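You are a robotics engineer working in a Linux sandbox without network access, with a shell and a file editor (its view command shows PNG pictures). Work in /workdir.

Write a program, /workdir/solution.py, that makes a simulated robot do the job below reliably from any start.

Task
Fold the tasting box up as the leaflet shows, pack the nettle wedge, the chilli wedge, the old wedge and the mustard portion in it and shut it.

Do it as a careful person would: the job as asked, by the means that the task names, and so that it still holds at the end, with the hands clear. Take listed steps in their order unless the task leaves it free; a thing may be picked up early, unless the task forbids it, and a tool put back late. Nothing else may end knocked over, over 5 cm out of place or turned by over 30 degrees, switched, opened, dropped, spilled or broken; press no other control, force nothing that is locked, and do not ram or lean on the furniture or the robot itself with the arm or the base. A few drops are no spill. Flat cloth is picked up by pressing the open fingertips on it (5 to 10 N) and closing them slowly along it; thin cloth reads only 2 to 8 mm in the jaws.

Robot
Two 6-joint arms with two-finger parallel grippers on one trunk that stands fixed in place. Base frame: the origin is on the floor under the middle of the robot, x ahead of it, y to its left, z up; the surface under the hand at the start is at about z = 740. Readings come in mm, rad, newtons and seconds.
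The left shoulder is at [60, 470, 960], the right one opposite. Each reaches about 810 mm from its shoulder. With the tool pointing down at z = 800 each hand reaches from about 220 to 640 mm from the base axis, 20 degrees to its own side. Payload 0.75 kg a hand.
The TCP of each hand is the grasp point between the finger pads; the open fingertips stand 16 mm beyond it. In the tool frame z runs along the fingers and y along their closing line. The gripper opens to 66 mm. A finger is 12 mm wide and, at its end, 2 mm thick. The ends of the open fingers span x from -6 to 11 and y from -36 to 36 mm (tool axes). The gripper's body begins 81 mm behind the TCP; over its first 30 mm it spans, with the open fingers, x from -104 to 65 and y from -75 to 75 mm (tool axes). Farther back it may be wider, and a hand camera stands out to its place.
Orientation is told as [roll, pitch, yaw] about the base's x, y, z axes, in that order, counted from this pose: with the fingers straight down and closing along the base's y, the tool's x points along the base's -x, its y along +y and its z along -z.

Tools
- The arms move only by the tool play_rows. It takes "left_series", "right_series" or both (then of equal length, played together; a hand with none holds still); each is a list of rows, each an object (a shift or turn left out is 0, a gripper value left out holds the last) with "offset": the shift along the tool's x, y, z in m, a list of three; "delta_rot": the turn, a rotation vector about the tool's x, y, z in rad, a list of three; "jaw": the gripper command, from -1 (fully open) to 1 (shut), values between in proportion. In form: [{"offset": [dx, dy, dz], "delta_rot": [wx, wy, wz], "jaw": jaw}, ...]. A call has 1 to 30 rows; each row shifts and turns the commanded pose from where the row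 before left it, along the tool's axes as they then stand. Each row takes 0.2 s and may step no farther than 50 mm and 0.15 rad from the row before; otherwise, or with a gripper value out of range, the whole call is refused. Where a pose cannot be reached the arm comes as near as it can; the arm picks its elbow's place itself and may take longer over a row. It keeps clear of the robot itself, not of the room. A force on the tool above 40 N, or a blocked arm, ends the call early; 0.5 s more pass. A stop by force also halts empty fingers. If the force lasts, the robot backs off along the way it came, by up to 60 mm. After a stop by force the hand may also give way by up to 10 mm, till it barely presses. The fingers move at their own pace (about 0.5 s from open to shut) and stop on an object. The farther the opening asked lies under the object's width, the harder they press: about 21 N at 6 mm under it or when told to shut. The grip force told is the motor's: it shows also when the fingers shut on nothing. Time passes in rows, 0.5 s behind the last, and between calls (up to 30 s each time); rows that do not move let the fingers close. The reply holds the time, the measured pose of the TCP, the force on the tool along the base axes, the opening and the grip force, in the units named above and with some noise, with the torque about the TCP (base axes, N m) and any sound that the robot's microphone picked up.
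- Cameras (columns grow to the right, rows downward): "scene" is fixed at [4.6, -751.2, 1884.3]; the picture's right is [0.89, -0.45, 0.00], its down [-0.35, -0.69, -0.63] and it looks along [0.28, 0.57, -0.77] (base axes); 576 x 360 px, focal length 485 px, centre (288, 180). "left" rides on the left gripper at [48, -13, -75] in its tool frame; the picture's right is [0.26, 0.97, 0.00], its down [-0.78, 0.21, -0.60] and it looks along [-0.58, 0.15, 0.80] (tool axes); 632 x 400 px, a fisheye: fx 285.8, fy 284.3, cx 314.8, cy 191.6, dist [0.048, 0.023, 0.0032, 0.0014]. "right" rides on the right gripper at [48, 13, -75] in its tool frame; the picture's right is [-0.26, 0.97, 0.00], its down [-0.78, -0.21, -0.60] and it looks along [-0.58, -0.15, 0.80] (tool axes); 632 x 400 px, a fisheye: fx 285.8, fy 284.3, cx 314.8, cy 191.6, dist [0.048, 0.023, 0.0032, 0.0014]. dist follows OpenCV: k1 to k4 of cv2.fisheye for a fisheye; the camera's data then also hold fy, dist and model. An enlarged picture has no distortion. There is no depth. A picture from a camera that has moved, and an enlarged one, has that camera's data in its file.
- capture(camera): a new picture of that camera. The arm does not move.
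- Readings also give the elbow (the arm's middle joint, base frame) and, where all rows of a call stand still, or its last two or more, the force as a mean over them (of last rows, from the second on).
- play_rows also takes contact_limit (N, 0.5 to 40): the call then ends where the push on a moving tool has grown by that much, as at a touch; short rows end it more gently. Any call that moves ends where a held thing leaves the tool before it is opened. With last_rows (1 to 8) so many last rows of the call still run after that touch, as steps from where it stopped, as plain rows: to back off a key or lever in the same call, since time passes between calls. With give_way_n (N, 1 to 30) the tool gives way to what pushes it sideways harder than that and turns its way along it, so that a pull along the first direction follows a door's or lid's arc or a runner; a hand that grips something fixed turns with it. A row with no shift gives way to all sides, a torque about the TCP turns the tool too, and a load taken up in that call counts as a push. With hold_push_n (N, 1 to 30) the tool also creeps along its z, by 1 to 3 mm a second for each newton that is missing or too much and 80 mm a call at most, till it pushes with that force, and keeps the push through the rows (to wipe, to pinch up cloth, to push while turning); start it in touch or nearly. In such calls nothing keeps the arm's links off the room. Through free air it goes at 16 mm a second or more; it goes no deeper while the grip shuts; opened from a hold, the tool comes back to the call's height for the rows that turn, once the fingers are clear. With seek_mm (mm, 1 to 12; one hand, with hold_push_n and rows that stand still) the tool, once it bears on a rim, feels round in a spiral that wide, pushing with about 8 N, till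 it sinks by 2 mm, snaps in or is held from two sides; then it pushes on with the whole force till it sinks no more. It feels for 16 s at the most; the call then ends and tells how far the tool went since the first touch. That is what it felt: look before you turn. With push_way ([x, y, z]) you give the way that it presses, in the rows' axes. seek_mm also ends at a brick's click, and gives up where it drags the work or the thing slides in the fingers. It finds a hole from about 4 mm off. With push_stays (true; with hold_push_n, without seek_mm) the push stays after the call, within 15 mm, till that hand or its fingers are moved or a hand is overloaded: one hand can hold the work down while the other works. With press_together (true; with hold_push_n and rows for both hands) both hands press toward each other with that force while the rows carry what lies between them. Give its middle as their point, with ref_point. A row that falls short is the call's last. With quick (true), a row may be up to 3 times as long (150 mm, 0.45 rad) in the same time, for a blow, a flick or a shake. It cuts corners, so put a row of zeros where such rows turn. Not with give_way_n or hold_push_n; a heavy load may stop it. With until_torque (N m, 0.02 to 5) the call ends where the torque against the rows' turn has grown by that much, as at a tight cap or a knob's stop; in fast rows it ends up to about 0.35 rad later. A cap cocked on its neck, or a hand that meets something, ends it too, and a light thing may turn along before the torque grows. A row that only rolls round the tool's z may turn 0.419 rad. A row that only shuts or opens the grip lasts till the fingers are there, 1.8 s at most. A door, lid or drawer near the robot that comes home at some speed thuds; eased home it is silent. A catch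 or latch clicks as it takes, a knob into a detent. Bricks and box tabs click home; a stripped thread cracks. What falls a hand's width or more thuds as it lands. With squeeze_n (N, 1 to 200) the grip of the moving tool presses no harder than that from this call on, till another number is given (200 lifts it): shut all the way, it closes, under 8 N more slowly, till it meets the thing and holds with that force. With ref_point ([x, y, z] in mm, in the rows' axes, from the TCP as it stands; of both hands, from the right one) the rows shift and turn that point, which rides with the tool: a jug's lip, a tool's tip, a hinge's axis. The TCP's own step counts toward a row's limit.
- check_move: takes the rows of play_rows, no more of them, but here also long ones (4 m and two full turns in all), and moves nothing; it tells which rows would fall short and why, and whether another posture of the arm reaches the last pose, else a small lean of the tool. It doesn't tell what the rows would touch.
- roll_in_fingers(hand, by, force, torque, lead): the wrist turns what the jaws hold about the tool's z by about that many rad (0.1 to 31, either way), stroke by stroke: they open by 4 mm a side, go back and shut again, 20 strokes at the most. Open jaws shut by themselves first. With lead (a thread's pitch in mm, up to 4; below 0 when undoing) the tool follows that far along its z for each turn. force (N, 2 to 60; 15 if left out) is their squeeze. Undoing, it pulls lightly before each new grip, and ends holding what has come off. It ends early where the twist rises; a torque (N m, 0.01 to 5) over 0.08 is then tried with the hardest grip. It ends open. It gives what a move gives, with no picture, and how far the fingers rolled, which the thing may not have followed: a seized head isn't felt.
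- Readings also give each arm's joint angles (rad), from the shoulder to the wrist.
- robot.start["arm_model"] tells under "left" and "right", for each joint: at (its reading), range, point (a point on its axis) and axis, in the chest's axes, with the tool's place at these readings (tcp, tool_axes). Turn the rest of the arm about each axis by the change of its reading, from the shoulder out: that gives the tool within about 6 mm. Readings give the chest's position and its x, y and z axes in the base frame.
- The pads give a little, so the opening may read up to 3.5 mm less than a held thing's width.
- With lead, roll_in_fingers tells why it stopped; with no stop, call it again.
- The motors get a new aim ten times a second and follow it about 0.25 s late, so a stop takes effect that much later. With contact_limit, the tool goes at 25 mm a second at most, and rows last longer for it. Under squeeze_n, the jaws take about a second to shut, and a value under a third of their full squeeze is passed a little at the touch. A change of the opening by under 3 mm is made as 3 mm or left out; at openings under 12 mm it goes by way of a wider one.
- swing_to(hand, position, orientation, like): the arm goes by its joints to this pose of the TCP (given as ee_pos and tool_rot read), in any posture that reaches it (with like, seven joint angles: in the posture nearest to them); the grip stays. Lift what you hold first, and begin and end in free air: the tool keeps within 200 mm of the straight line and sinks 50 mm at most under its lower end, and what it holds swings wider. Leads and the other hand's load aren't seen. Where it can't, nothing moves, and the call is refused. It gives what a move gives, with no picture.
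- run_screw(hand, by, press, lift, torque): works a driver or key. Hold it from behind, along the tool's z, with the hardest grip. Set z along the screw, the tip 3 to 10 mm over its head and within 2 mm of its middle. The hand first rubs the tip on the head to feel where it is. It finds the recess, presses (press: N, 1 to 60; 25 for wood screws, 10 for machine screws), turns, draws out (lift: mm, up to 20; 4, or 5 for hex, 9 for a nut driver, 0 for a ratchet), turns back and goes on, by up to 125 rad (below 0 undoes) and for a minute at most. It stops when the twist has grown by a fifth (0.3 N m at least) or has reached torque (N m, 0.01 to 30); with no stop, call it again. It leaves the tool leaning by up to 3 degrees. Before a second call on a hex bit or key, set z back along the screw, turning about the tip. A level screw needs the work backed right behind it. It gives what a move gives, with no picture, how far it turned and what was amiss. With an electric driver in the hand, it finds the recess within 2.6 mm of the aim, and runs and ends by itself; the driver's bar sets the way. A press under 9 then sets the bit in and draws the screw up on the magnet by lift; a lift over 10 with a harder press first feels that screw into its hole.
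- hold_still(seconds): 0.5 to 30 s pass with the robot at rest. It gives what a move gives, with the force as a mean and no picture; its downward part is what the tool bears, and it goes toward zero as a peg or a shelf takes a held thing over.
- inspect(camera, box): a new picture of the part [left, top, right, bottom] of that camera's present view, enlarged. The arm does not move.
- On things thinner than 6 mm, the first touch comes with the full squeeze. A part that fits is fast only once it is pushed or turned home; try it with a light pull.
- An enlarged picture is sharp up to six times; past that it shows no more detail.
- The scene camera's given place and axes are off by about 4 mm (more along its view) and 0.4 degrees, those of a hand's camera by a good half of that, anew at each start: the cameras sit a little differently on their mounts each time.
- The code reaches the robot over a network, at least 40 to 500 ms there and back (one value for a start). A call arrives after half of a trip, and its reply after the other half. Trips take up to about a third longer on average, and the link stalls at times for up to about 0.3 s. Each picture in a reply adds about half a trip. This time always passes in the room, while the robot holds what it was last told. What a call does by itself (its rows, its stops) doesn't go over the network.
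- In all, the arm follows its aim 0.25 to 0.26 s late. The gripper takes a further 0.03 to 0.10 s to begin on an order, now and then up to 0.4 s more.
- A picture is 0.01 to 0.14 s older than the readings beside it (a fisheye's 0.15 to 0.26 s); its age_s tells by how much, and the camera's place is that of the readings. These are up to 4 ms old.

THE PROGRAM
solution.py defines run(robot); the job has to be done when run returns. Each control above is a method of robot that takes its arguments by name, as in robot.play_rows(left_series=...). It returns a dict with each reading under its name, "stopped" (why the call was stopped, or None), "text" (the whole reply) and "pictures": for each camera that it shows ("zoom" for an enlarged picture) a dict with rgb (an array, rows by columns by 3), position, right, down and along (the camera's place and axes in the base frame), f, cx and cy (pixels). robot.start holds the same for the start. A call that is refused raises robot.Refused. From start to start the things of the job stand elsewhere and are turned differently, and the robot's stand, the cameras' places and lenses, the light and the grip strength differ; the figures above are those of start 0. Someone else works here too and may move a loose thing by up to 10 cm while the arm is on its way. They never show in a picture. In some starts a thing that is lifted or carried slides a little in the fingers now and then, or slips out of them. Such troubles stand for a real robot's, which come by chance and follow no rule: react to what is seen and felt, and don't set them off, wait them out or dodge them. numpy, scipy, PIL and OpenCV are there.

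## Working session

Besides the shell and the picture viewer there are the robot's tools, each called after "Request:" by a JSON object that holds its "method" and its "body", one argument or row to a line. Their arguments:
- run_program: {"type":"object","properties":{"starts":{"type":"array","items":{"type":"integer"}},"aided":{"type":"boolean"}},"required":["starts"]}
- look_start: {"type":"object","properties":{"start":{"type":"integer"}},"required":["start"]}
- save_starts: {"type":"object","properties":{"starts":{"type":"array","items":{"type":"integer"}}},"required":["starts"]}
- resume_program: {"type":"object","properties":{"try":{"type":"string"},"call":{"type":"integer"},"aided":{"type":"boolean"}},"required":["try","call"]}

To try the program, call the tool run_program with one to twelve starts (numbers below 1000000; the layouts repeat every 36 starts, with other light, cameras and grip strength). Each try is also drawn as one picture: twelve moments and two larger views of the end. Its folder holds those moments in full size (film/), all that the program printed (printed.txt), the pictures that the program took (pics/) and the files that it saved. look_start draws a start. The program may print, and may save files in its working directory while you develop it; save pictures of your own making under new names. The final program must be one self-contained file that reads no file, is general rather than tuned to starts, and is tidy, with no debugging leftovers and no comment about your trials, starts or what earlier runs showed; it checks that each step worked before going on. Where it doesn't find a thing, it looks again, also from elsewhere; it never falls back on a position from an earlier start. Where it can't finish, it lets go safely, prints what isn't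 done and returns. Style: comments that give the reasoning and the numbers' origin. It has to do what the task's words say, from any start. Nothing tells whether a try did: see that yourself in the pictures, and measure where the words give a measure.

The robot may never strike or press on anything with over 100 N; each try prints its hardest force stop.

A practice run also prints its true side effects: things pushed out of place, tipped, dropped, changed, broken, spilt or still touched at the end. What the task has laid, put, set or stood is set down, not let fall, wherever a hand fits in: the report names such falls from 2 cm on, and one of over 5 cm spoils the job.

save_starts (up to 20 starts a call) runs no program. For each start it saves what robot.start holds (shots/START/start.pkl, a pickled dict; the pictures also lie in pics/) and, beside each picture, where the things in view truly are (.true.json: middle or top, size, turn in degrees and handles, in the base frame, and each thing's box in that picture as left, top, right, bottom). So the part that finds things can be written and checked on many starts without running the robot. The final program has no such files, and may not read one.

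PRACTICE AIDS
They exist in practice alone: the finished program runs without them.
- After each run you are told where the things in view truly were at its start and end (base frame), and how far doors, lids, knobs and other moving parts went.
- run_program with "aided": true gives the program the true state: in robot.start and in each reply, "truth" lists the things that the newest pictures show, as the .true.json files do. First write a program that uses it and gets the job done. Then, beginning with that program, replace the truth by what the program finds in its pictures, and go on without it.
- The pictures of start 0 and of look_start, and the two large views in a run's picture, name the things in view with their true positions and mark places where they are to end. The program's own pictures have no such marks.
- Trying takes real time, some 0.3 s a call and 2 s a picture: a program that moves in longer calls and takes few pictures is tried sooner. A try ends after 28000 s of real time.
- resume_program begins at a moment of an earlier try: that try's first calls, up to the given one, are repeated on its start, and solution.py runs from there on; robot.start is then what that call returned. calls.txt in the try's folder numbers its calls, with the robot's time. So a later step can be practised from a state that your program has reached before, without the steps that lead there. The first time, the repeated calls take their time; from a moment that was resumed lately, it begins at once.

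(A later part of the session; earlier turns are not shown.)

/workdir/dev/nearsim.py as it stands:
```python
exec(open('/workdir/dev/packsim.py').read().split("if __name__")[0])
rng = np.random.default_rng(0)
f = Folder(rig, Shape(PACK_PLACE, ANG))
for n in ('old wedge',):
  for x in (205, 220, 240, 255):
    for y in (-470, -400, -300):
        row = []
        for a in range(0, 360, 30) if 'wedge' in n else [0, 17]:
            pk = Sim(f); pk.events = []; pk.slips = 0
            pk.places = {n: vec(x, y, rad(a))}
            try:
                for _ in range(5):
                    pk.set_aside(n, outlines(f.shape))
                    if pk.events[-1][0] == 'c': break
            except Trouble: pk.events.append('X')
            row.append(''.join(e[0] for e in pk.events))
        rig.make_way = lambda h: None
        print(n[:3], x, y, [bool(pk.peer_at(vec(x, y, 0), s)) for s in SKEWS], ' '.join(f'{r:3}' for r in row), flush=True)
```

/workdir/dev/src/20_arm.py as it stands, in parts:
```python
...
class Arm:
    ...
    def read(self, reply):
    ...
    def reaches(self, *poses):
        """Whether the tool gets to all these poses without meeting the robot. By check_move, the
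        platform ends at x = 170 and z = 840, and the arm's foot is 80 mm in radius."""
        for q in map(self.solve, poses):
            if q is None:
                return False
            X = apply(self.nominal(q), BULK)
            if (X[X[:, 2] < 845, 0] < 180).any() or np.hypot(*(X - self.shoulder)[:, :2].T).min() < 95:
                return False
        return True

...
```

```bash
cd /workdir; for s in 0 29; do echo == $s; grep -v "^cal\|^SEE\|carried\|grip " runs/124_start$s/log.txt | cut -c1-170 | tail -75; done
```

```text
== 0
   look mustard portion [ 280. -340.] [(0.86, 'mus', [280.0, -338.0, 0.0])]
   look mustard portion [ 280.5 -338.5] [(0.85, 'mus', [281.0, -338.0, 0.0])]
   put tip [ 282.6 -339.7  839.3] true [331.0, -422.0, 752.0] y-63.0 t0
NEAR mustard portion [ 225.  -465.     3.1] 99
   look mustard portion [ 280.5 -338.5] [(0.39, 'mus', [330.0, -420.0, 0.0])]
   look mustard portion [ 330.5 -420. ] [(0.76, 'mus', [331.0, -418.0, 0.0]), (0.4, 'old', [316.0, -540.0, 107.0])]
BACK mustard portion [ 331.  -418.5    0. ] tip [ 278.4 -486.4  851. ] true [331.0, -422.0, 752.0] y-63.0 t0
   look mustard portion [ 331.  -418.5] [(0.88, 'mus', [330.0, -420.0, 0.0]), (0.38, 'wed', [305.0, -522.0, 343.0])]
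   look mustard portion [ 330.5 -419.5] [(0.92, 'mus', [330.0, -418.0, 0.0])]
   put tip [ 241.8 -399.8  838.2] true [242.0, -403.0, 752.0] y-63.0 t0
NEAR mustard portion [ 243. -400.    0.] 125
   look mustard portion [ 243. -400.] [(0.91, 'mus', [242.0, -401.0, 0.0]), (0.4, 'wed', [207.0, -466.0, 288.0]), (0.37, 'wed', [207.0, -352.0, 72.0])]
   look mustard portion [ 241.5 -401. ] [(0.9, 'mus', [242.0, -400.0, 0.0])]
   put tip [ 350.6 -409.2  840. ] true [352.0, -413.0, 752.0] y-63.0 t0
   look mustard portion [ 350. -410.] [(0.87, 'mus', [352.0, -410.0, 0.0])]
BACK mustard portion [ 351.5 -410.5    0. ] tip [ 303.5 -421.   852.3] true [352.0, -413.0, 752.0] y-63.0 t0
   look chilli wedge [291.5 463. ] [(0.77, 'chi', [292.0, 464.0, 301.0])]
   look chilli wedge [292.  464.5] [(0.8, 'chi', [292.0, 464.0, 300.0])]
   put tip [242.7 469.9 837.1] true [248.0, 467.0, 752.0] y178.0 t0
NEAR chilli wedge [235.  470.    3.1] 160
   look chilli wedge [235. 470.] [(0.86, 'chi', [234.0, 469.0, 178.0]), (0.38, 'wed', [190.0, 466.0, 287.0]), (0.38, 'wed', [170.0, 534.0, 109.0])]
   look chilli wedge [234.5 469. ] [(0.79, 'chi', [234.0, 469.0, 179.0])]
   put tip [357.8 470.2 837.1] true [363.0, 468.0, 752.0] y-178.0 t0
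   look chilli wedge [350. 470.] [(0.85, 'chi', [352.0, 470.0, 181.0])]
BACK chilli wedge [351.5 470.    3.2] tip [301.4 470.  850.3] true [363.0, 468.0, 752.0] y-178.0 t0
   look chilli wedge [351.5 470. ] [(0.85, 'chi', [351.0, 470.0, 181.0])]
   look chilli wedge [351. 470.] [(0.8, 'chi', [348.0, 470.0, 181.0])]
   put tip [253.6 408.5 838.4] true [257.0, 409.0, 752.0] y-134.0 t0
NEAR chilli wedge [248.  400.    3.9] 204
   look chilli wedge [248. 400.] [(0.86, 'chi', [247.0, 402.0, 226.0]), (0.37, 'wed', [336.0, 326.0, 3.0]), (0.34, 'old', [192.0, 446.0, 288.0]), (0.34, 'old', [192.0, 48
   look chilli wedge [247. 402.] [(0.77, 'chi', [247.0, 402.0, 227.0])]
   put tip [357.4 410.8 839.6] true [366.0, 408.0, 752.0] y-179.0 t0
   look chilli wedge [350. 410.] [(0.82, 'chi', [355.0, 410.0, 181.0])]
BACK chilli wedge [355.  410.    3.2] tip [302.  418.7 851.2] true [366.0, 408.0, 752.0] y-179.0 t0
   look chilli wedge [355. 410.] [(0.85, 'chi', [354.0, 410.0, 181.0])]
   look chilli wedge [354.5 410. ] [(0.63, 'chi', [354.0, 410.0, 181.0])]
   put tip [243.8 432.2 837.8] true [245.0, 427.0, 752.0] y75.0 t0
NEAR chilli wedge [248.  440.    1.3] 247
   look chilli wedge [248. 440.] [(0.69, 'chi', [246.0, 440.0, 72.0]), (0.37, 'wed', [192.0, 446.0, 288.0]), (0.37, 'wed', [192.0, 484.0, 288.0]), (0.36, 'old', [171.0, 5
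   look chilli wedge [246.5 440.5] [(0.68, 'chi', [246.0, 439.0, 75.0])]
   put tip [341.5 451.4 838.1] true [342.0, 448.0, 752.0] y-3.0 t0
   look chilli wedge [350. 450.] [(0.74, 'chi', [350.0, 450.0, -3.0])]
BACK chilli wedge [350.5 449.5  -0.1] tip [301.8 453.4 849.2] true [342.0, 448.0, 752.0] y-3.0 t0
== 29
   look mustard portion [ 285. -354.] [(0.85, 'mus', [286.0, -356.0, 0.0])]
   look mustard portion [ 286.5 -355.5] [(0.83, 'mus', [287.0, -354.0, 0.0])]
   call 96 ['time_s: 182.2', 'left_ee_pos: [329.2, 404.1, 975.0]', 'left_tool_rot: [-0.028, 0.044, -0.096]', 'left_wrist_force: [0.1, 0.3, 0.5]', 'left_moment: [-0.03, 0.
   lost row 14 (row 14: the arm would meet the robot's body; short by 3.0 mm and 0.07 rad) 50.0
   put tip [ 285.1 -355.6  838.5] true [284.0, -351.0, 752.0] y30.0 t0
NEAR mustard portion [ 225.  -465.     3.1] 102
   look mustard portion [ 284.9 -354.9] [(0.86, 'mus', [281.0, -355.0, 0.0])]
   look mustard portion [ 280.9 -355.4] [(0.87, 'mus', [280.0, -354.0, 0.0])]
   put tip [ 350.1 -371.1  839. ] true [354.0, -367.0, 752.0] y30.0 t0
   look mustard portion [ 350. -370.] [(0.84, 'mus', [352.0, -370.0, 0.0])]
BACK mustard portion [ 351.5 -370.5    0. ] tip [ 304.  -385.3  850.7] true [354.0, -367.0, 752.0] y30.0 t0
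   look mustard portion [ 351.5 -370.5] [(0.86, 'mus', [351.0, -370.0, 0.0])]
   look mustard portion [ 351.  -370.5] [(0.85, 'mus', [352.0, -370.0, 0.0])]
   call 135 ['time_s: 260.5', 'left_ee_pos: [331.3, 402.2, 981.5]', 'left_tool_rot: [-0.025, 0.017, -0.096]', 'left_wrist_force: [0.0, 0.2, 1.2]', 'left_moment: [0.0, -0.
   lost row 1 (row 1: the arm would meet the robot's body; short by 5.0 mm and 0.0 rad) 48.6
   put tip [ 351.8 -371.3  839. ] true [356.0, -369.0, 752.0] y29.0 t0
NEAR mustard portion [ 235.  -400.     0.3] 140
   look mustard portion [ 350.7 -371.5] [(0.84, 'mus', [353.0, -373.0, 0.0])]
BACK mustard portion [ 353.2 -373.     0. ] tip [ 302.3 -388.6  851.1] true [356.0, -369.0, 752.0] y29.0 t0
   look chilli wedge [336. 447.] [(0.79, 'chi', [334.0, 448.0, 317.0])]
   look chilli wedge [333.5 448.5] [(0.83, 'chi', [334.0, 448.0, 317.0])]
   put tip [250.9 470.4 840. ] true [251.0, 472.0, 752.0] y179.0 t0
NEAR chilli wedge [243.  470.    3.1] 164
   look chilli wedge [243. 470.] [(0.85, 'chi', [242.0, 469.0, 179.0]), (0.38, 'wed', [175.0, 524.0, 109.0]), (0.35, 'wed', [176.0, 422.0, 252.0])]
   look chilli wedge [242.5 469. ] [(0.81, 'chi', [242.0, 469.0, 179.0])]
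   put tip [358.6 469.8 840.4] true [361.0, 473.0, 752.0] y-180.0 t0
   look chilli wedge [350. 470.] [(0.82, 'chi', [354.0, 470.0, 180.0])]
BACK chilli wedge [354.  469.5   3.1] tip [302.3 469.9 850.8] true [361.0, 473.0, 752.0] y-180.0 t0
   look chilli wedge [354.  469.5] [(0.84, 'chi', [354.0, 470.0, 179.0])]
   look chilli wedge [353.5 469.5] [(0.83, 'chi', [352.0, 469.0, 179.0])]
   put tip [239.5 403.3 839.7] true [239.0, 406.0, 752.0] y-149.0 t0
NEAR chilli wedge [232.  400.    3.7] 209
   look chilli wedge [232. 400.] [(0.77, 'chi', [230.0, 396.0, 211.0]), (0.37, 'net', [208.0, 458.0, 288.0]), (0.36, 'wed', [172.0, 500.0, 252.0]), (0.34, 'net', [208.0, 
   look chilli wedge [230.5 396. ] [(0.74, 'chi', [232.0, 397.0, 211.0])]
   call 223 play_rows [] stopped in row 24 (left hand): the held thing left the tool; the commanded pose is now the measured one
   lost stopped in row 24 (left hand): the held thing left the tool; the commanded pose is now the measured one 0.0
   put tip [252.9 420.2 839.4] true [246.0, 422.0, 752.0] y-98.0 t0
   fallen [(0.71, 'chi', [246.0, 406.0, 261.0])]
   look chilli wedge [252.4 418.9] [(0.66, 'chi', [246.0, 406.0, 261.0]), (0.38, 'net', [209.0, 434.0, 72.0]), (0.36, 'wed', [175.0, 485.0, 109.0])]
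   look chilli wedge [246.4 406.4] [(0.82, 'chi', [247.0, 407.0, 261.0])]
   put tip [359.1 410.2 837.9] true [359.0, 412.0, 752.0] y180.0 t0
   look chilli wedge [350. 410.] [(0.84, 'chi', [350.0, 409.0, 179.0])]
BACK chilli wedge [350.5 409.    3.1] tip [302.1 420.7 849.6] true [359.0, 412.0, 752.0] y180.0 t0
   look chilli wedge [350.5 409. ] [(0.84, 'chi', [351.0, 408.0, 179.0])]
   look chilli wedge [351. 408.] [(0.81, 'chi', [350.0, 408.0, 180.0])]
   call 266 play_rows [] stopped in row 22 (left hand): the held thing left the tool; the commanded pose is now the measured one
   lost stopped in row 22 (left hand): the held thing left the tool; the commanded pose is now the measured one 0.0
   put tip [303.9 419.  838.6] true [341.0, 413.0, 752.0] y156.0 t0
   fallen [(0.73, 'chi', [335.0, 413.0, 156.0])]
NEAR chilli wedge [256.  440.    1.6] 279
   look chilli wedge [304.9 419.3] [(0.79, 'chi', [335.0, 413.0, 155.0])]
BACK chilli wedge [334.9 412.8   2.7] tip [255.9 430.1 850.7] true [341.0, 413.0, 752.0] y156.0 t0
```

```bash
cd /workdir; grep "call 96 \|call 135 " runs/124_start29/log.txt | cut -c1-900; grep "^cal " runs/124_start29/log.txt | tail -1 | cut -c1-600; sed 's/row [0-9, ]*(row [0-9]*: the arm would meet the robot.s body;//' runs/123_start137/printed.txt | cut -c1-100 | tail -36 | head -24
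```

```text
   call 96 ['time_s: 182.2', 'left_ee_pos: [329.2, 404.1, 975.0]', 'left_tool_rot: [-0.028, 0.044, -0.096]', 'left_wrist_force: [0.1, 0.3, 0.5]', 'left_moment: [-0.03, 0.0, 0.01]', 'left_gripper_width: 65.9', 'left_grasp_force: 0.1', 'left_elbow: [59.0, 469.9, 1266.1]', 'right_ee_pos: [229.0, -455.3, 799.0]', 'right_tool_rot: [0.112, -0.009, 2.018]', 'right_wrist_force: [2.9, 1.4, -3.2]', 'right_moment: [-0.02, 0.08, -0.04]'] 
   call 135 ['time_s: 260.5', 'left_ee_pos: [331.3, 402.2, 981.5]', 'left_tool_rot: [-0.025, 0.017, -0.096]', 'left_wrist_force: [0.0, 0.2, 1.2]', 'left_moment: [0.0, -0.02, 0.0]', 'left_gripper_width: 65.9', 'left_grasp_force: 0.0', 'left_elbow: [55.1, 470.9, 1266.0]', 'right_ee_pos: [234.4, -395.6, 798.9]', 'right_tool_rot: [-0.026, 0.023, 2.874]', 'right_wrist_force: [-0.1, -0.8, 2.4]', 'right_moment: [-0.01, 0.09, -0.07]'] 
cal 20 [21. 25. 19. 19. 16. 15. 32. 20. 14. 11. 19. 19. 13. 21. 16. 18. 19. 21. 18. 20.] [array([-0.7, -0.2,  0.5,  1.6, -2.1, -6.8, -2.2, -3.2,  0.6,  0.1, -0. , -0.2,  1.6, -2.6, -2.1,  0.3, -0. , -0.1]), array([ 0. , -0.1, -0.1, -1.1,  1.7,  0.8,  2.2, -1.1, -1.5, -0. ,  0.1,  0. ,  1.2, -1.4,  1.1,  0.1, -0.1, -0.1])]
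-470 747 0 0 220 row 9, 10, 11, 12, 13, 14, 15, 16, 17, 18, 19, 20, 21, 22 (row 9: the arm would mee
-470 747 0 60 240 row 7, 8, 9, 10, 11, 12, 13, 14, 15, 16, 17, 18, 19, 20, 21, 22 (row 7: the arm wo
-470 747 0 120 240 row 7, 8, 9, 10, 11, 12, 13, 14, 15, 16, 17, 18, 19, 20, 21, 22 (row 7: the arm w
-470 850 0 0 170  short by 10 solve None
-470 850 0 60 210 row 10, 11, 12, 13, 14, 15, 16, 17, 18, 19, 20, 21, 22 (row 10: the arm would meet
-470 850 0 120 210 row 10, 11, 12, 13, 14, 15, 16, 17, 18, 19, 20, 21, 22 (row 10: the arm would mee
-470 850 -12 0 200  solve 100
-470 850 -12 60 220 row 9, 10, 11, 12, 13, 14, 15, 16, 17, 18, 19, 20, 21, 22 (row 9: the arm would 
-470 850 -12 120 230 row 8, 9, 10, 11, 12, 13, 14, 15, 16, 17, 18, 19, 20, 21, 22 (row 8: the arm wo
-470 920 0 0 140  short by 4.0 mm and 0.0 solve None
-470 920 0 60 160  short by 6.0 mm solve None
-470 920 0 120 160  short by 9.0 mm solve None
-400 747 0 0 220 row 9, 10, 11, 12, 13, 14, 15, 16, 17, 18, 19, 20, 21, 22 (row 9: the arm would mee
-400 747 0 60 240 row 7, 8, 9, 10, 11, 12, 13, 14, 15, 16, 17, 18, 19, 20, 21, 22 (row 7: the arm wo
-400 747 0 120 240 row 7, 8, 9, 10, 11, 12, 13, 14, 15, 16, 17, 18, 19, 20, 21, 22 (row 7: the arm w
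-400 850 0 0 170  short by 9. solve None
-400 850 0 60 180  short b solve None
-400 850 0 120 200  solve None
-400 850 -12 0 180  short b solve None
-400 850 -12 60 190  sho solve None
-400 850 -12 120 210 row 10, 11, 12, 13, 14, 15, 16, 17, 18, 19, 20, 21, 22 (row 10: the arm would m
-400 920 0 0 130  short by 6.0 mm and 0.0 rad solve None
-400 920 0 60 90  short by 7.0 mm and 0.0 rad; no clear postu solve None
-400 920 0 120 140  short by 12.0 mm and 0. solve None
```

```bash
cd /workdir; python3 - <<'E'
def sub(path, old, new):
    s = open(path).read(); assert s.count(old) == 1, (path, old, s.count(old)); open(path, 'w').write(s.replace(old, new))
A = 'dev/src/20_arm.py'
sub(A, "and the arm's foot is 80 mm in radius.", "and the arm's foot reaches up to 100 mm from its axis.")
sub(A, ".min() < 95:", ".min() < 112:")
E
sed -i "s/for n in ('old wedge',)/for n in ('mustard portion', 'old wedge')/; s/(205, 220, 240, 255)/(220, 240, 260, 280, 300)/" dev/nearsim.py; python3 dev/nearsim.py > /tmp/near.txt & python3 dev/tiltsim.py 2>&1 | tail -12; wait; cat /tmp/near.txt; cat dev/src/60_fold.py
```

```text
right table U0 U0 U0 U0 U0 U0 U0 U0 U30 U0 U0 U30 U0 U0 U0 U0 0.1s
left table U30 U30 U60 U90 U30 U30 U30 d0 U60 U0 U0 U60 U30 d30 U30 U30 0.1s
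far side U0 d60 U0 - - U90 d0 U60 U60 U0 U90 U30 U30 - U0 - 0.1s
lid U0 U60 U30 U0 U0 U30 U0 - U0 U0 U90 U0 U0 U60 U0 U0 0.1s
gap - - - U0 - - - - - d0 - - U0 U0 U0 - 0.1s
tray0 U30 U0 U0 - U30 d60 U0 U60 - U30 U90 d0 - d0 U0 d0 0.1s
tray2 U0 U0 - - - - - d0 U0 - - U0 - d0 - - 0.1s
mus 220 -470 [True, True, True] c   c  
mus 220 -400 [True, True, True] c   c  
mus 220 -300 [True, True, True] c   c  
mus 240 -470 [True, True, True] c   c  
mus 240 -400 [True, True, True] c   c  
mus 240 -300 [True, True, True] c   c  
mus 260 -470 [True, True, True] c   c  
mus 260 -400 [True, True, True] c   c  
mus 260 -300 [True, True, True] c   c  
mus 280 -470 [True, True, True] c   c  
mus 280 -400 [True, True, True] c   c  
mus 280 -300 [True, True, True] c   c  
mus 300 -470 [True, True, True] c   c  
mus 300 -400 [True, True, True] c   c  
mus 300 -300 [True, True, True] c   c  
old 220 -470 [True, True, True] c   c   SX  SX  c   c   c   c   c   SX  SX  c  
old 220 -400 [True, True, True] c   c   c   SX  Sc  c   c   c   c   Sc  SX  c  
old 220 -300 [True, True, True] c   c   c   Sc  Sc  c   c   c   c   SX  Sc  Sc 
old 240 -470 [True, True, True] c   c   c   Sc  c   c   c   c   c   Sc  c   c  
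old 240 -400 [True, True, True] c   c   c   Sc  c   c   c   c   c   Sc  Sc  c  
old 240 -300 [True, True, True] c   c   c   Sc  Sc  c   c   c   c   Sc  Sc  c  
old 260 -470 [True, True, True] c   c   c   c   c   c   c   c   c   c   c   c  
old 260 -400 [True, True, True] c   c   c   c   c   c   c   c   c   c   c   c  
old 260 -300 [True, True, True] c   c   c   c   c   c   c   c   c   c   c   c  
old 280 -470 [True, True, True] c   c   c   c   c   c   c   c   c   c   c   c  
old 280 -400 [True, True, True] c   c   c   c   c   c   c   c   c   c   c   c  
old 280 -300 [True, True, True] c   c   c   c   c   c   c   c   c   c   c   c  
old 300 -470 [True, True, True] c   c   c   c   c   c   c   c   c   c   c   c  
old 300 -400 [True, True, True] c   c   c   c   c   c   c   c   c   c   c   c  
old 300 -300 [True, True, True] c   c   c   c   c   c   c   c   c   c   c   c  


# ---------------------------------------------------------------------------------------------
# Folding
# ---------------------------------------------------------------------------------------------

def astride(F, lean, tilt, toward, mount):
    """The tool's axes with the jaws closing across the crease F.

    The hand leans in over the crease by `lean`, and along it by `tilt` toward the direction
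    `toward`; its bulky camera mount sticks out that way if `mount` is 1, and the other way if -1.
    """
    s = np.sign(F[:3, 1] @ toward)
    x = vec(0, -s * mount, 0)
    return (F[:3, :3] @ about_y(-rad(lean)) @ turn(vec(-s * rad(tilt), 0, 0))
            @ np.stack([x, np.cross(-UP, x), -UP], 1))


def fingertip(R, jaw=0, toward=UP):
    """The lowest corner, in the tool frame, of the pad of the finger that lies `toward`."""
    return vec(3 - 7 * np.clip(R[2, 0] * 20, -1, 1), np.sign(R[:, 1] @ toward) * jaw / 2, 16)


def finger_at(F, point, R, jaw=0, which=1):
    """The pose that puts the outer (1) or inner (-1) finger at a point of the crease frame F."""
    return tip_at(apply(F, point), R, fingertip(R, jaw, which * F[:3, 0]))


class Folder:
    """Folds the box with both hands, and keeps track of its shape."""

    def __init__(self, rig, shape):
        self.rig, self.shape = rig, shape
        self.fixed = []             # creases that are locked, and hidden inside the front wall
        self.middle = 0.0           # the place along v that the work is at
        self.holder = None

    def angle(self, name):
        return self.shape.angles.get(name, 0.0)

    def crease(self, name, at):
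        """The frame of a crease whose parent panel lies flat, at a place along it."""
        C = PANELS[name].crease.copy()
        C[int(abs(C[1, 1]) > 0.5), 3] = at
        return self.shape.frame @ C

    def own_side(self, hand):
        return V * self.rig.arms[hand].side

    def finger(self, hand, F, which=1):
        """Where a finger is, in the frame F."""
        arm = self.rig.arms[hand]
        T = inverse(F) @ arm.tool()
        return apply(T, fingertip(T[:3, :3], arm.width, U * which))

    # Looking

    def watch_pose(self, hand):
        """High over the work, the camera looking across it between the open fingers."""
        side = self.rig.arms[hand].side
        point = apply(self.shape.frame, (-20, self.middle + 135 * side, 230))
        return tip_at(point, hand_axes((0, 15 * side), -90 * side))

    def withdraw(self):
        self.rig.play({hand: self.rig.joint_track(hand, [self.watch_pose(hand)], 66) for hand in HANDS})

    def see(self, guesses=({},), **ranges):
        """Measure the box anew. `ranges` are those of the creases that may have moved far; where
        several of one chain may have, their search starts from the best of some `guesses`."""
        moved = list({child: None for name in ranges for child in with_children(name)})
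        for _ in range(3):
            self.withdraw()
            views = self.rig.look(*HANDS)
            shapes = [Shape(self.shape.place, {**self.shape.angles, **guess}) for guess in guesses]
            if len(shapes) > 1:
                shapes.sort(key=lambda shape: -sum(evidence(view, shape, moved) for view in views))
            shape = fit_shape(views, shapes[0], ranges, self.fixed)
            dev_seen(self, views, shape, ranges)
            if shape.support > 120:
                self.shape = shape
                return
            self.rig.rest()
            self.shape = self.rig.find(self.shape, 30)
        raise Trouble("the box cannot be made out")

    # Holding and pushing

    def hold(self, hand, at, jaw=40, tilt=30, press=24):
        """Press a flat panel onto the table. The pads only grip up to a tilt of about 35 degrees."""
        F = self.shape.frame @ crease((*at, 0), U)
        R = astride(F, 0, tilt, self.own_side(hand), 1)
        self.rig.travel(hand, finger_at(F, UP * 100, R), jaw=jaw)
        self.rig.go(hand, finger_at(F, UP * 14, R), step=20)
        self.rig.settle(hand)
        self.rig.go(hand, finger_at(F, UP * 4.3, R), *[(finger_at(F, UP * CARD, R), jaw, -press * UP)] * 2, step=5)
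        self.holder = (hand, press)

    def pinch_front(self):
        """Hold the tray by its locked front wall."""
        T = self.shape.frame @ tip_at((0, 93, 36), TOOL_DOWN)
        self.rig.travel("left", raised(T, 90), jaw=40)
        self.rig.go("left", T, step=20)
        self.rig.go("left", *[(T, 0, NONE)] * 4, (T, 0, -6 * UP))
        self.holder = ("left", 6)

    def release(self):
        if self.holder:
            arm = self.rig.arms[self.holder[0]]
            T, self.holder = arm.tool(arm.aim), None
            self.rig.go(arm.name, *[(T, max(arm.jaw or 0, 40), NONE)] * 3, raised(T, 100))

    def work(self, *goals, step=5, **options):
        """Move the free hand, while the holder pushes back against it so that the box stays put."""
        holder, press = self.holder
        track = self.rig.track(OTHER[holder], goals, step)
        aim = self.rig.arms[holder].aim
        return self.rig.play({OTHER[holder]: track,
                              holder: [(aim, None, -press * UP - 0.7 * push * (1, 1, 0)) for _, _, push in track]},
                             **options)

    def start_fold(self, name, at, press, inward):
        """Give a panel that lies flat its first bend.

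        One finger presses on the card just inside the crease, the other is squeezed against the
        panel's cut edge, and the hand leans over, so that friction takes the edge up with it.
        A harder squeeze would make the inner finger slide, so the arm adds an `inward` push.
        """
        hand = OTHER[self.holder[0]]
        rig, arm, F, length = self.rig, self.rig.arms[hand], self.crease(name, at), PANELS[name].length
        out, wide = F[:3, 0], length + 10.5
        # The jaws are never told to shut, so that they do not snap if the edge slips off the pad.
        tight = length - 12
        toward = self.own_side(hand) if abs(out[0]) > 0.5 else U
        feel, push = -4 * UP - 5 * out, -press * UP - inward * out

        def outer(x, z, lean=-4):
            return finger_at(F, (x, 0, z), astride(F, lean, 0, toward, 1), wide, 1)

        def inner(lean):
            return finger_at(F, (edge - wide, 0, CARD), astride(F, lean, 0, toward, 1), wide, -1)

        above = outer(length - 15, 80, 0)
        rig.travel(hand, above, jaw=wide)
        rig.go(hand, outer(length + 5, 25), outer(length + 5, 6), step=20)
        rig.settle(hand, 0.8)
        # The crease resists most just before it yields, at 15 degrees, and the pad only holds against
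        # that if it reaches under the edge. A short bend first leaves the edge half a millimetre up.
        for top in (8, 30) if self.angle(name) < 6 else (30,):
            # The edge is only 2.8 mm high, so the outer finger feels for it along the table.
            self.work((outer(length + 5, 1), wide, NONE), (outer(length + 4, 0), wide, -4 * UP),
                      *[(outer(length, 0), wide, feel)] * 3)
            edge = self.finger(hand, F)[0]
            dev_note(self, hand, F, f'edge {dev_true(rig, name)}')
            self.work((outer(edge, 0, -3), wide, feel), *[(inner(-2), wide, feel - 4 * UP)] * 2)
            self.work(*[(inner(-2), tight, feel - 4 * UP)] * 6, squeeze_n=5)
            self.work((inner(-0.5), tight, -12 * UP - 4 * out), (inner(0), tight, push))
            leans = [lean for lean in np.linspace(0, top, top // 3 + 1)
                     if arm.solve(inner(lean + 1), arm.aim) is not None]
            self.work(*[(inner(lean), tight, push) for lean in [0] + leans], step=8, squeeze_n=12)
            dev_note(self, hand, F, f'top {leans[-1]:.0f} {dev_true(rig, name)}')
            self.work(*[(inner(leans[-1] * share), tight, push) for share in (0.7, 0.4)], step=8)
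            T, opened = arm.tool(), min(arm.width + 8, 66)
            self.work(*[(T, opened, -16 * UP)] * 3, (T, opened, NONE), (raised(T, top), opened, NONE),
                      step=15, squeeze_n=200)
        rig.go(hand, above)

    def push_over(self, name, at, top, dwell=10):
        """Push a side or wing over to `top` degrees with the pad of the outer finger, and hold it
        there: the crease creeps for about ten seconds."""
        hand = OTHER[self.holder[0]]
        rig, F, length, start = self.rig, self.crease(name, at), PANELS[name].length, self.angle(name)
        # The hand has to lean away from the holder: along the crease if it can, else back from it.
        along = abs(F[:3, 1] @ V) > 0.5
        R, jaw = (astride(F, -6, 42, self.own_side(hand), -1), 66) if along else (astride(F, -38, 0, U, 1), 0)
        radius = length - 11

        def pad(x, z):
            return finger_at(F, (x, 0, z), R, jaw)

        def arc(angle, r=radius, force=0):
            c, s = np.cos(rad(angle)), np.sin(rad(angle))
            return pad(r * c + CARD / 2 * s, CARD / 2 * (1 - c) + r * s), jaw, force * (F[:3, :3] @ vec(-s, 0, c))

        behind = max(length * np.cos(rad(start)) + 8, 12)
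        low = pad(behind, np.interp(start, (10, 20, 70), (2, 4, 30)))
        rig.travel(hand, backed(low, 120), jaw=jaw)
        rig.go(hand, low, step=20)
        rig.settle(hand)
        # While the panel is low the finger rises with its edge, which would otherwise jam on the pad.
        way = [(8, radius - 2, 0), (20, radius - 6, 0), (40, radius - 6, 0), (60, radius - 4, 0),
               (80, radius, 1), (100, radius, 2), (120, radius, 3)]
        rig.go(hand, *[arc(*step) for step in way if start - 15 < step[0] < top - 5], arc(top, force=4), step=5)
        dev_note(self, hand, F, 'top')
        force, since = 4.0, None
        for _ in range(40):
            x, _, z = self.finger(hand, F)
            angle = deg(np.arctan2(z - CARD / 2, x)) + 2
            if since is None and angle > top - 1.5:
                since, force = rig.time, force * 0.75
            if since is not None and rig.time - since > dwell:
                break
            force = np.clip(force + np.clip(0.4 * (top - angle), -3, 2), 0, 20)
            rig.go(hand, arc(top, force=force))
        dev_note(self, hand, F, f'held {angle:.0f} f{force:.0f}')
        rig.go(hand, *[arc(angle) for angle in (120, 100, 80, 65) if angle < top], backed(pad(25, 40), 90), step=10)

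    def fold_ear(self, name, top, dwell):
        """Swing an ear of a standing side nearly back against it; it springs back to about square.

        The pad pushes low down: higher up it would tip the side in and jam the ear on the floor.
        """
        hand = OTHER[self.holder[0]]
        rig, frame, start = self.rig, self.shape.frame, self.angle(name) - 8
        s, t = np.sign(PANELS[name].crease[:2, 3])
        jaw, radius = 50, 47

        def arc(angle, clear=0, up=0):
            c, n = np.cos(rad(angle)), np.sin(rad(angle))
            normal = vec(s * c, t * n, 0)
            lean = np.interp(angle, (0, 90, 160), (7, 0, -17))
            R = turn(rad([0, lean * s, 0])) @ hand_axes((0, 36 * t), -90 * t)
            # The pad meets the ear with a corner: it is 14 mm wide and 2 mm thick.
            off = 7 * abs(R[:, 0] @ normal) + 2 * max(-c, 0) + CARD / 2 + clear
            point = vec(s * (92.5 - radius * n), t * (93.2 + radius * c), 13 + angle / 20 + up)
            return frame @ tip_at(point + off * normal, R, TIP + (0, np.sign(R[0, 1] * s) * jaw / 2, 0))

        rig.travel(hand, arc(start, 17, 65), jaw=jaw)
        rig.go(hand, arc(start, 15), step=20)
        rig.go(hand, *[arc(angle) for angle in np.linspace(start, top, 14)], step=8)
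        dev_note(self, hand, frame, 'round')
        rig.note(rig.robot.hold_still(seconds=dwell))
        dev_note(self, hand, frame, 'held')
        rig.go(hand, *[arc(angle) for angle in (140, 120, 100, 80, 65)], arc(65, 0, 70), step=20)

    def nudge(self, name):
        """Stand a side upright again; friction in its crease leaves it some 8 degrees of play."""
        hand = OTHER[self.holder[0]]
        rig, s, t = self.rig, np.sign(PANELS[name].crease[0, 3]), self.rig.arms[hand].side
        R = hand_axes((5 * s, 30 * t), -90 * t)

        def at(clear, z):
            return self.shape.frame @ tip_at((s * (93 + clear), 45 * t, z), R, TIP + (0, np.sign(R[0, 1] * s) * 33, 0))

        rig.travel(hand, at(22, 90), jaw=66)
        rig.go(hand, at(22, 38), step=20)
        rig.go(hand, at(-3, 38), at(-3, 38), step=6)
        dev_note(self, hand, self.shape.frame, 'nudge')
        rig.go(hand, at(15, 38), at(15, 90), step=20)

    def lift_edge(self, name, length, top=42, push=10):
        """Raise a long panel by the friction of a pad on its edge; its long lever makes that light."""
        hand = OTHER[self.holder[0]]
        rig, F = self.rig, self.crease(name, 0)
< truncated lines 291-316 >
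            R = hand_axes((0, lean))
            return frame @ tip_at((0, v, z), R, TIP - (0, wide / 2, 0)), wide, -down * UP

        def behind(front, top, inner, along, *rest):
            move = folded({"front": front, "top": top, "inner": inner})["inner"]
            return at(*apply(move, (0, 156.4 + along, -1))[1:], *rest)

        if self.angle("front") < 25:
            rig.travel(hand, at(240, 90, 40, 0)[0], jaw=0)
            rig.go(hand, at(222, 8, 40, 0), step=20)
            rig.go(hand, at(200, 5, 40, 0), *[behind(front, 8, 7, along, 38, wide) for front, along, wide in (
                (10, 45, 0), (25, 43, 12), (40, 43, 30), (55, 43, 45), (72, 43, 60), (90, 43, 62))], step=6)
            dev_note(self, hand, F, 'up')
            way = [behind(91, 20, 12, 45, 38, 62), behind(91, 40, 12, 45, 36, 65), behind(91, 60, 12, 45, 30, 65),
                   behind(91, 80, 12, 45, 18, 62)]
        else:
            # Card that has sprung back is curled already, so it is the outer finger that stands it up.
            rig.travel(hand, at(175, 140, 38, 65)[0], jaw=65)
            rig.go(hand, at(175, 76, 38, 65), step=20)
            way = [(*at(v, z, lean, wide)[:2], -5 * frame[:3, 1])
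                   for v, z, lean, wide in ((49, 76, 38, 65), (49, 52, 22, 58))]
        # The wall top folds first, to its limit of 98 degrees, and only then the inner wall.
        rig.go(hand, *way, behind(91, 96, 14, 45, 10, 56), step=5)
        dev_note(self, hand, F, 'over')
        # The tabs meet the floor at 55 degrees, and jam there under any push from above. So the
        # inner finger slides off the wall's end before that, and goes down beside it. The jaws are
        # kept weak meanwhile: squeezed end on, the walls would unfold at their top.
        for inner, along, lean, wide, down in ((25, 45, 4, 51, 3), (35, 46, 0, 45, 3), (42, 49, 0, 42, 3)):
            rig.go(hand, behind(91, 98, inner, along, lean, wide, down), step=5, squeeze_n=7)
            dev_note(self, hand, F, f'in {inner}')
        # Pinching the two walls together swings the tabs along the floor to their slots. The tips
        # have to stay 7 to 12 mm high for that: lower down, the wall's end sticks to the pad
        # instead of sliding under the tip; higher up, they lack the leverage.
        down = 0.0
        for wide in (42, 38, 34, 30, 26, 22, 18, 14, 10):
            for _ in range(7):
                rig.go(hand, at(100 - wide, 9.5, 0, wide, down), step=6, squeeze_n=7 if wide > 28 else 200)
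                dev_note(self, hand, F, f'w{wide} d{down:.1f}')
                high = self.finger(hand, F)[2] - 9.5
                if abs(high) < 2.3:
                    break
                down += np.clip(0.5 * high, -2, 2.5)
            down = np.clip(down, -1, 1)
        height = self.finger(hand, F)[2]
        # That takes up to 21 N, more than a weak grip has; an outward pull adds half its force.
        for pull in (0, 6, 12, 17):
            T = at(99 - rig.arms[hand].width, height, 0, rig.arms[hand].width)[0]
            self.work(*[(T, 0, pull * (frame[:3, 1] + 0.3 * UP))] * 3)
            dev_note(self, hand, F, f'pull {pull}')
            if rig.arms[hand].width < 11:
                break
        self.work(*[(at(88, height, 0, 10)[0], 0, NONE)] * 3)
        dev_note(self, hand, F, 'pinch')
        T, together = rig.arms[hand].tool(), rig.arms[hand].width < 12
        for force in (10, 15, 20, 25, 30):
            if rig.clicks > clicks + 1 or not together:
                break
            rig.go(hand, (T, 0, -force * UP))
        dev_note(self, hand, F, f'home {force}')
        T, wide = rig.arms[hand].tool(), 25 if together else 66
        rig.go(hand, (T, 0, NONE), *[(T, wide, NONE)] * 3, raised(T, 90))
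        return together

    def press_top(self):
        """Press on the top of the front wall, which drives the tabs fully into their slots."""
        rig, R = self.rig, self.shape.frame[:3, :3] @ hand_axes(roll=-90)
        T = tip_at(apply(self.shape.frame, (0, 91, 56)), R)
        rig.travel("left", raised(T, 50), jaw=20)
        rig.go("left", raised(T, 10), step=15)
        rig.settle("left")
        for force in (0, 8, 16, 24):
            rig.go("left", *[(T, 20, -force * UP)] * 2, step=5)
            dev_note(self, "left", self.crease("front", 0), f'top {force}')
        rig.go("left", T, raised(T, 60))

    def tuck_ear(self, s):
        """Push a back ear just past square. One that stands out by 10 degrees jams the back wall."""
        R = self.shape.frame[:3, :3] @ hand_axes((0, -25))
        outside, inside = (tip_at(apply(self.shape.frame, (45 * s, v, 30)), R) for v in (-118, -89))
        self.rig.travel("right", raised(outside, 70), jaw=0)
        self.rig.go("right", outside, step=20)
        self.rig.go("right", inside, inside, step=8)
        dev_note(self, "right", self.shape.frame, 'tuck')
        self.rig.go("right", outside, raised(outside, 70), step=20)

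    def on_lid(self, back, lid):
        return self.shape.frame @ folded({"back": back, "lid": lid})["lid"]

    def raise_lid(self):
        """Carry the lid upright by its flap, and hold it there for the back wall's crease to creep."""
        rig, flap, start = self.rig, self.angle("flap"), self.angle("back")
        point = apply(folded({"flap": flap})["flap"], (0, -332.7 - 18, CARD / 2))

        def at(back, pull=0):
            # The hand lags behind the lid's turn by as much as the flap's crease takes without a set.
            move = self.on_lid(back, min(0.5 * back, 6))
            R = hand_axes((0, flap - 90 - 0.35 * back)) @ about_y(rad(-14))
            return move @ tip_at(point, R), None, -pull * move[:3, 1]

        T = at(start)[0]
        top = max(back for back in range(50, 89, 2) if rig.arms["right"].solve(at(back + 2)[0]) is not None)
        rig.travel("right", backed(T, 70), jaw=40)
        rig.go("right", T, step=15)
        rig.go("right", *[(T, 0, NONE)] * 5, squeeze_n=12)
        # A light pull keeps the lid in line with the back wall, whose crease is the stiffer one.
        for back in np.linspace(start, top, 7)[1:]:
            rig.go("right", at(back, 2), step=15)
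            dev_note(self, "right", self.crease("back", 0), 'lifted')
        rig.note(rig.robot.hold_still(seconds=8))
        rig.go("right", *[at(back) for back in np.linspace(top, top / 2, 5)[1:]], step=15)
        dev_note(self, "right", self.crease("back", 0), 'back')
        T = rig.arms["right"].tool()
        rig.go("right", *[(T, 40, NONE)] * 3, backed(T, 60), squeeze_n=200)
        dev_note(self, "right", self.crease("back", 0), 'let go')

    def behind_lid(self, back, lid, along=58, jaw=66, clear=0, force=0):
        """The right hand's upper fingertip on the lid's outer face, so far from its crease.

        The hand leans back so far that, at 58 mm, the other open finger just touches the back wall.
        """
        move, axes = self.on_lid(back, lid), self.shape.frame[:3, :3]
        lean = deg(np.arccos(np.clip((1 - 58 * np.cos(rad(back + lid))) / 66, 0.53, 1)))
        T = tip_at(apply(move, (0, -149.5 - along, -clear - 1.5 * (jaw == 0))),
                   axes @ hand_axes((0, -lean)), TIP + V * jaw / 2)
        return T, jaw, force * move[:3, 2] + axes[:, 1] * (force > 2)

    def push_lid(self):
        """Push the lid over until its wings are inside, against the left hand as a stop.

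        The back wall has to stand before the lid tips, or the wings would land behind the ears.
        """
        rig, at, back = self.rig, self.behind_lid, self.angle("back")
        stop = self.shape.frame @ tip_at((0, 99, 46), hand_axes((0, 50)))
        rig.travel("left", backed(stop, 80), jaw=0)
        rig.go("left", backed(stop, 12), stop, step=12)
        if self.angle("lid") < 25:
            first, jaw = at(back, 0, 150, 0, clear=25)[0], 0
            way = [at(*step, 0, force=1) for step in (
                (back + 5, 3, 150), (max(50, back + 8), 6, 140), (65, 10, 115), (78, 12, 90), (90, 15, 58))]
            way += [at(90, 15, 58, wide, force=2) for wide in range(11, 67, 11)] + [at(90, 25, force=2)]
        else:
            # A lid that has been down before tips too readily, so the lower finger pushes the wall.
            first, jaw = pose((0, -85, -12)) @ at(90, 35)[0], 66
            way = [pose((0, -35, -10)) @ at(90, 35)[0]]
        rig.travel("right", pose((0, -60, 120)) @ first, pose((0, -60, 0)) @ first, jaw=jaw)
        rig.go("right", first, step=20)
        rig.go("right", *way, *[at(90, angle, force=2) for angle in (35, 45, 55, 64)], step=8)
        dev_lid(self, 'lid 64')
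        rig.go("left", backed(stop, 80), step=20)

    def feel_lid(self):
        """The lid's angle, by the right hand's upper finger. The lower one, on the back wall,
        tells how far the box has slid."""
        F = self.shape.frame @ crease((0, -96.5, 0), V)
        (v, _, z), slid = self.finger("right", F, 1), max(self.finger("right", F, -1)[0] + 2, 0)
        self.shape = Shape(self.shape.on_table((0, slid, 0)), self.shape.angles)
        return deg(np.arctan2(v - slid - CARD / 2, z - 53 - CARD / 2)) + 1.5

    def tuck_flap(self):
        """Bend the flap in with the left hand, then bring the lid down with the right one. True if
        the lid has got so far that the flap is in the box; the right hand then still holds it.

        The flap's edge passes the front wall's top with the lid at 75 degrees. It only clears it
        from 97 degrees on; at 110 it has 10 mm to spare.
        """
        rig, start, lid = self.rig, self.angle("flap"), self.feel_lid()

        def on_flap(lid, flap, clear=1.5, force=0):
            move = self.shape.frame @ folded({"back": 90, "lid": lid, "flap": flap})["flap"]
            R = self.shape.frame[:3, :3] @ hand_axes((0, 50))
            return tip_at(apply(move, (0, -332.7 - 26, -clear)), R), 0, force * move[:3, 2]

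        above = on_flap(lid, start, clear=25)[0]
        rig.go("left", pose(self.shape.frame[:3, 1] * 65) @ above, above, step=20)
        rig.settle("left")
        # Short of square, a push on the flap would rather shut the lid. So the lid waits meanwhile,
        # held up by the pad's friction.
        for flap in np.linspace(start, 110, 7):
            rig.go("left", on_flap(lid, flap, force=np.interp(flap, (start, 95), (0, 2.5))), step=6)
            dev_lid(self, f'bend {flap:.0f}')
        # The flap moves 3 mm for each degree of the lid, so the left finger goes by the angle felt.
        force, expected = 3.0, lid
        for _ in range(18):
            lid = self.feel_lid()
            dev_lid(self, f'felt {lid:.0f} f{force:.0f}')
            if lid > 78.5:
                break
            force, expected = np.clip(force + 0.8 * (expected - lid), 3, 15), lid + 3
            rig.go_both([on_flap(min(lid + 3.5, 81), 112, force=3.5)],
                        [self.behind_lid(90, lid + 4.5, force=force)], step=5)
        else:
            # The lid goes up again first, so that the flap does not spring out under its push.
            rig.go("right", self.behind_lid(90, 45), backed(self.behind_lid(90, 45)[0], 70), step=8)
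        T = rig.arms["left"].tool()
        rig.go("left", backed(T, 15), backed(T, 80), step=10)
        dev_lid(self, 'left off')
        return lid > 78.5

    def press_lid(self, most):
        """Press the lid level with the walls, with `most` N at the most, and hold it while its creases
        creep. It is the flap, springing against the front wall, that then keeps it shut."""
        rig, arm = self.rig, self.rig.arms["right"]
        if arm.tip()[2] > TABLE + 120:
            rig.travel("right", backed(self.behind_lid(90, 70)[0], 70), jaw=66)
            rig.go("right", self.behind_lid(90, 70), step=15)
        # The back wall leans back by 2 degrees afterwards, so the lid goes that far past level. The
        # flap then meets the floor; it bears 19 N before it buckles, and gets a third of this force.
        for force in range(6, most + 1, 2):
            rig.go("right", self.behind_lid(90, 91, force=force), step=5)
            dev_lid(self, f'down {force}')
            lid = self.feel_lid()
            if lid > 91.5:
                break
        # A flap that has landed on the front wall stops the lid at 87 degrees, and must not take a set.
        if lid > 89:
            rig.note(rig.robot.hold_still(seconds=10))
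        dev_lid(self, f'held {lid:.1f}')
        T = arm.tool()
        rig.go("right", T, backed(T, 8), backed(T, 70), step=10)
        dev_lid(self, 'off')

    def slide(self, wanted, beyond):
        """Slide the box over the table. The right hand presses on the lid while that is flat; the
        left one presses on the front wall while that is flat, and pinches it once it is locked."""
        rig, place, goal, pinch = self.rig, self.shape.place, wanted + beyond, bool(self.fixed)
        hands = [hand for hand, can in zip(HANDS, (pinch or self.angle("front") < 25, self.angle("back") < 10)) if can]
        press = {"left": 0 if pinch else 8, "right": 5 if pinch else 8}
        grip = {"left": 0 if pinch else 40, "right": 40}
        spots = {}

        def at(hand, place, up=0):
            return tip_at(apply(flat(*place), spots[hand] + UP * up), about_z(place[2]) @ TOOL_DOWN)

        # Where the blank lies far out, the hands press on its nearer parts, clear of the leaflet.
        for hand in hands[:]:
            for u in (20, -20, -60, -115):
                spots[hand] = (u, -250, CARD) if hand == "right" else (0, 93, 40) if pinch else (u, 130, CARD)
                ends = [at(hand, end, up) for end in (place, goal) for up in (-10, 80)]
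                if all(T[0, 3] < 490 and rig.arms[hand].solve(T) is not None for T in ends):
                    break
            else:
                hands.remove(hand)
        if not hands:
            raise Trouble("neither hand reaches the box")

        def both(goals, step):
            rig.play({hand: rig.track(hand, goals(hand), step) for hand in hands})

        rig.play({hand: rig.joint_track(hand, [at(hand, place, 80)], 40) for hand in hands})
        both(lambda hand: [at(hand, place, 12)], 20)
        both(lambda hand: [at(hand, place, 1)] + [(at(hand, place), grip[hand], -press[hand] * UP)] * 3, 5)
        shifts = {hand: (at(hand, goal) - at(hand, place))[:3, 3] for hand in hands}
        count = int(max(map(np.linalg.norm, shifts.values())) / 8) + 1
        # Card slides on this table with a friction of 0.47, half of that under the pads.
        both(lambda hand: [(at(hand, on_the_way), grip[hand], press[hand] * (0.47 * unit(shifts[hand]) - UP))
                           for on_the_way in np.linspace(place, goal, count + 1)[1:]]
             + [(at(hand, goal), grip[hand], -press[hand] * UP)] * 2, 20)
        both(lambda hand: [(at(hand, goal), 40, NONE)] * 3 + [at(hand, goal, 80)], 20)
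        self.shape = Shape(wanted, self.shape.angles)
```

```bash
cd /workdir; python3 dev/final.py; cp solution.py dev/old/final_125.py; rm -rf dev/old/src_125; cp -r dev/src dev/old/src_125; diff dev/old/final_122.py solution.py
```

```text
undefined set()
unused defs set() unused names set() set()
unused attrs set()
2266 lines; longest 123 []
108a109,111
> # The outer corners of the shut fingers, their rail, the camera and its mount, in the tool frame.
> BULK = np.array([(x, side * y, z) for side in (1, -1)
>                  for x, y, z in ((2, 2, 16), (22, 75, -73), (-22, 75, -73), (65, 30, -70), (-118, 25, -95))])
215a219,229
>     def reaches(self, *poses):
>         """Whether the tool gets to all these poses without meeting the robot. By check_move, the
>         platform ends at x = 170 and z = 840, and the arm's foot reaches up to 100 mm from its axis."""
>         for q in map(self.solve, poses):
>             if q is None:
>                 return False
>             X = apply(self.nominal(q), BULK)
>             if (X[X[:, 2] < 845, 0] < 180).any() or np.hypot(*(X - self.shoulder)[:, :2].T).min() < 112:
>                 return False
>         return True
> 
1594a1609,1610
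> UPRIGHT_FROM = 280       # the least x at which such a hand is clear of the robot, however it is turned
> TILTS = [*range(0, 45, 4), *range(-4, -41, -4)]     # toward the shoulder if far out, or else away from it
1685d1700
<         R = about_z(np.arctan2(out[1], out[0])) @ hand_axes((-12, 0))
1687,1688c1702,1706
<         poses = (tip_at(point - back * out, R) for back in range(85 if skew else 50, 200, 10))
<         T = next((T for T in poses if arm.solve(T) is not None), None)
---
>         # Close to the robot there is no room behind a portion: there it looks steeply down.
>         poses = (tip_at(point - back * out, about_z(np.arctan2(out[1], out[0])) @ hand_axes((lean, 0)))
>                  for lean, backs in ((-12, range(85 if skew else 50, 200, 10)), (12, range(30, -50, -10)))
>                  for back in backs)
>         T = next(filter(arm.reaches, poses), None)
1735c1753
<             if apply(T, MOUNT)[2] < TABLE + 55 or any(arm.solve(raised(T, up)) is None for up in (-5, 85)):
---
>             if apply(T, MOUNT)[2] < TABLE + 55 or not arm.reaches(raised(T, -5), raised(T, 85)):
1778c1796
<         if min(room) < min(0, room[0]) - 2 or any(arm.solve(carried(station)) is None for station in way):
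---
>         if min(room) < min(0, room[0]) - 2 or not arm.reaches(*map(carried, way), drop):
1859c1877
<         room beside it, or toward the arm if it lies too far out. False if there is no way to."""
---
>         room beside it, or into easy reach if it lies too far or too near. False if there is no way to."""
1869,1870c1887,1888
<             shift = -length * face[:3, 0]
<             for tilt in range(0, 45, 4):
---
>             goal = place - length * face[:3, 0]
>             for tilt in TILTS:
1875,1879c1893,1897
<                 if all(arm.solve(raised(T, up)) is not None for T in (start, end) for up in (0, 90)):
<                     room = min(clearance(footprint(name, place) + shift, obstacles), 40)
<                     if self.fits(name, start, 0) and room > -4:
<                         too_far = max(np.linalg.norm((place + shift - arm.shoulder)[:2]) - UPRIGHT_REACH, 0)
<                         pushes.append((room - too_far + mount_room(start) / 20 + length / 4, start, end, shift))
---
>                 if arm.reaches(start, end, raised(start, 90), raised(end, 90)):
>                     room = min(clearance(footprint(name, goal), obstacles), 40)
>                     if self.fits(name, start, 0) and room > -4 and goal[0] > min(place[0], UPRIGHT_FROM):
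>                         awkward = max(np.linalg.norm((goal - arm.shoulder)[:2]) - UPRIGHT_REACH, UPRIGHT_FROM - goal[0], 0)
>                         pushes.append((room - awkward + mount_room(start) / 20 + length / 4, start, end, goal))
1883c1901
<         _, start, end, shift = max(pushes, key=lambda push: push[0])
---
>         _, start, end, goal = max(pushes, key=lambda push: push[0])
1889c1907
<         self.places[name] = place + shift
---
>         self.places[name] = goal
1964c1982
<         way = self.way_for(name, spots[:24], range(0, 41, 4))
---
>         way = self.way_for(name, spots[:24], TILTS)
2054a2073,2081
>     def persist(self, act, *arguments):
>         """Do something that looks before it acts, and so can begin anew if a move is cut short."""
>         for _ in range(3):
>             try:
>                 return act(*arguments)
>             except Stopped:
>                 self.rig.back_off()
>         return act(*arguments)
> 
2102c2129
<         self.packer.clear(self.swept(goal, {}) + [hand, tray])
---
>         self.persist(self.packer.clear, self.swept(goal, {}) + [hand, tray])
2181c2208
<         self.packer.clear(self.swept(goal, self.box.shape.angles))
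---
>         self.persist(self.packer.clear, self.swept(goal, self.box.shape.angles))
2184c2211
<             self.packer.pack(name)
---
>             self.persist(self.packer.pack, name)
```

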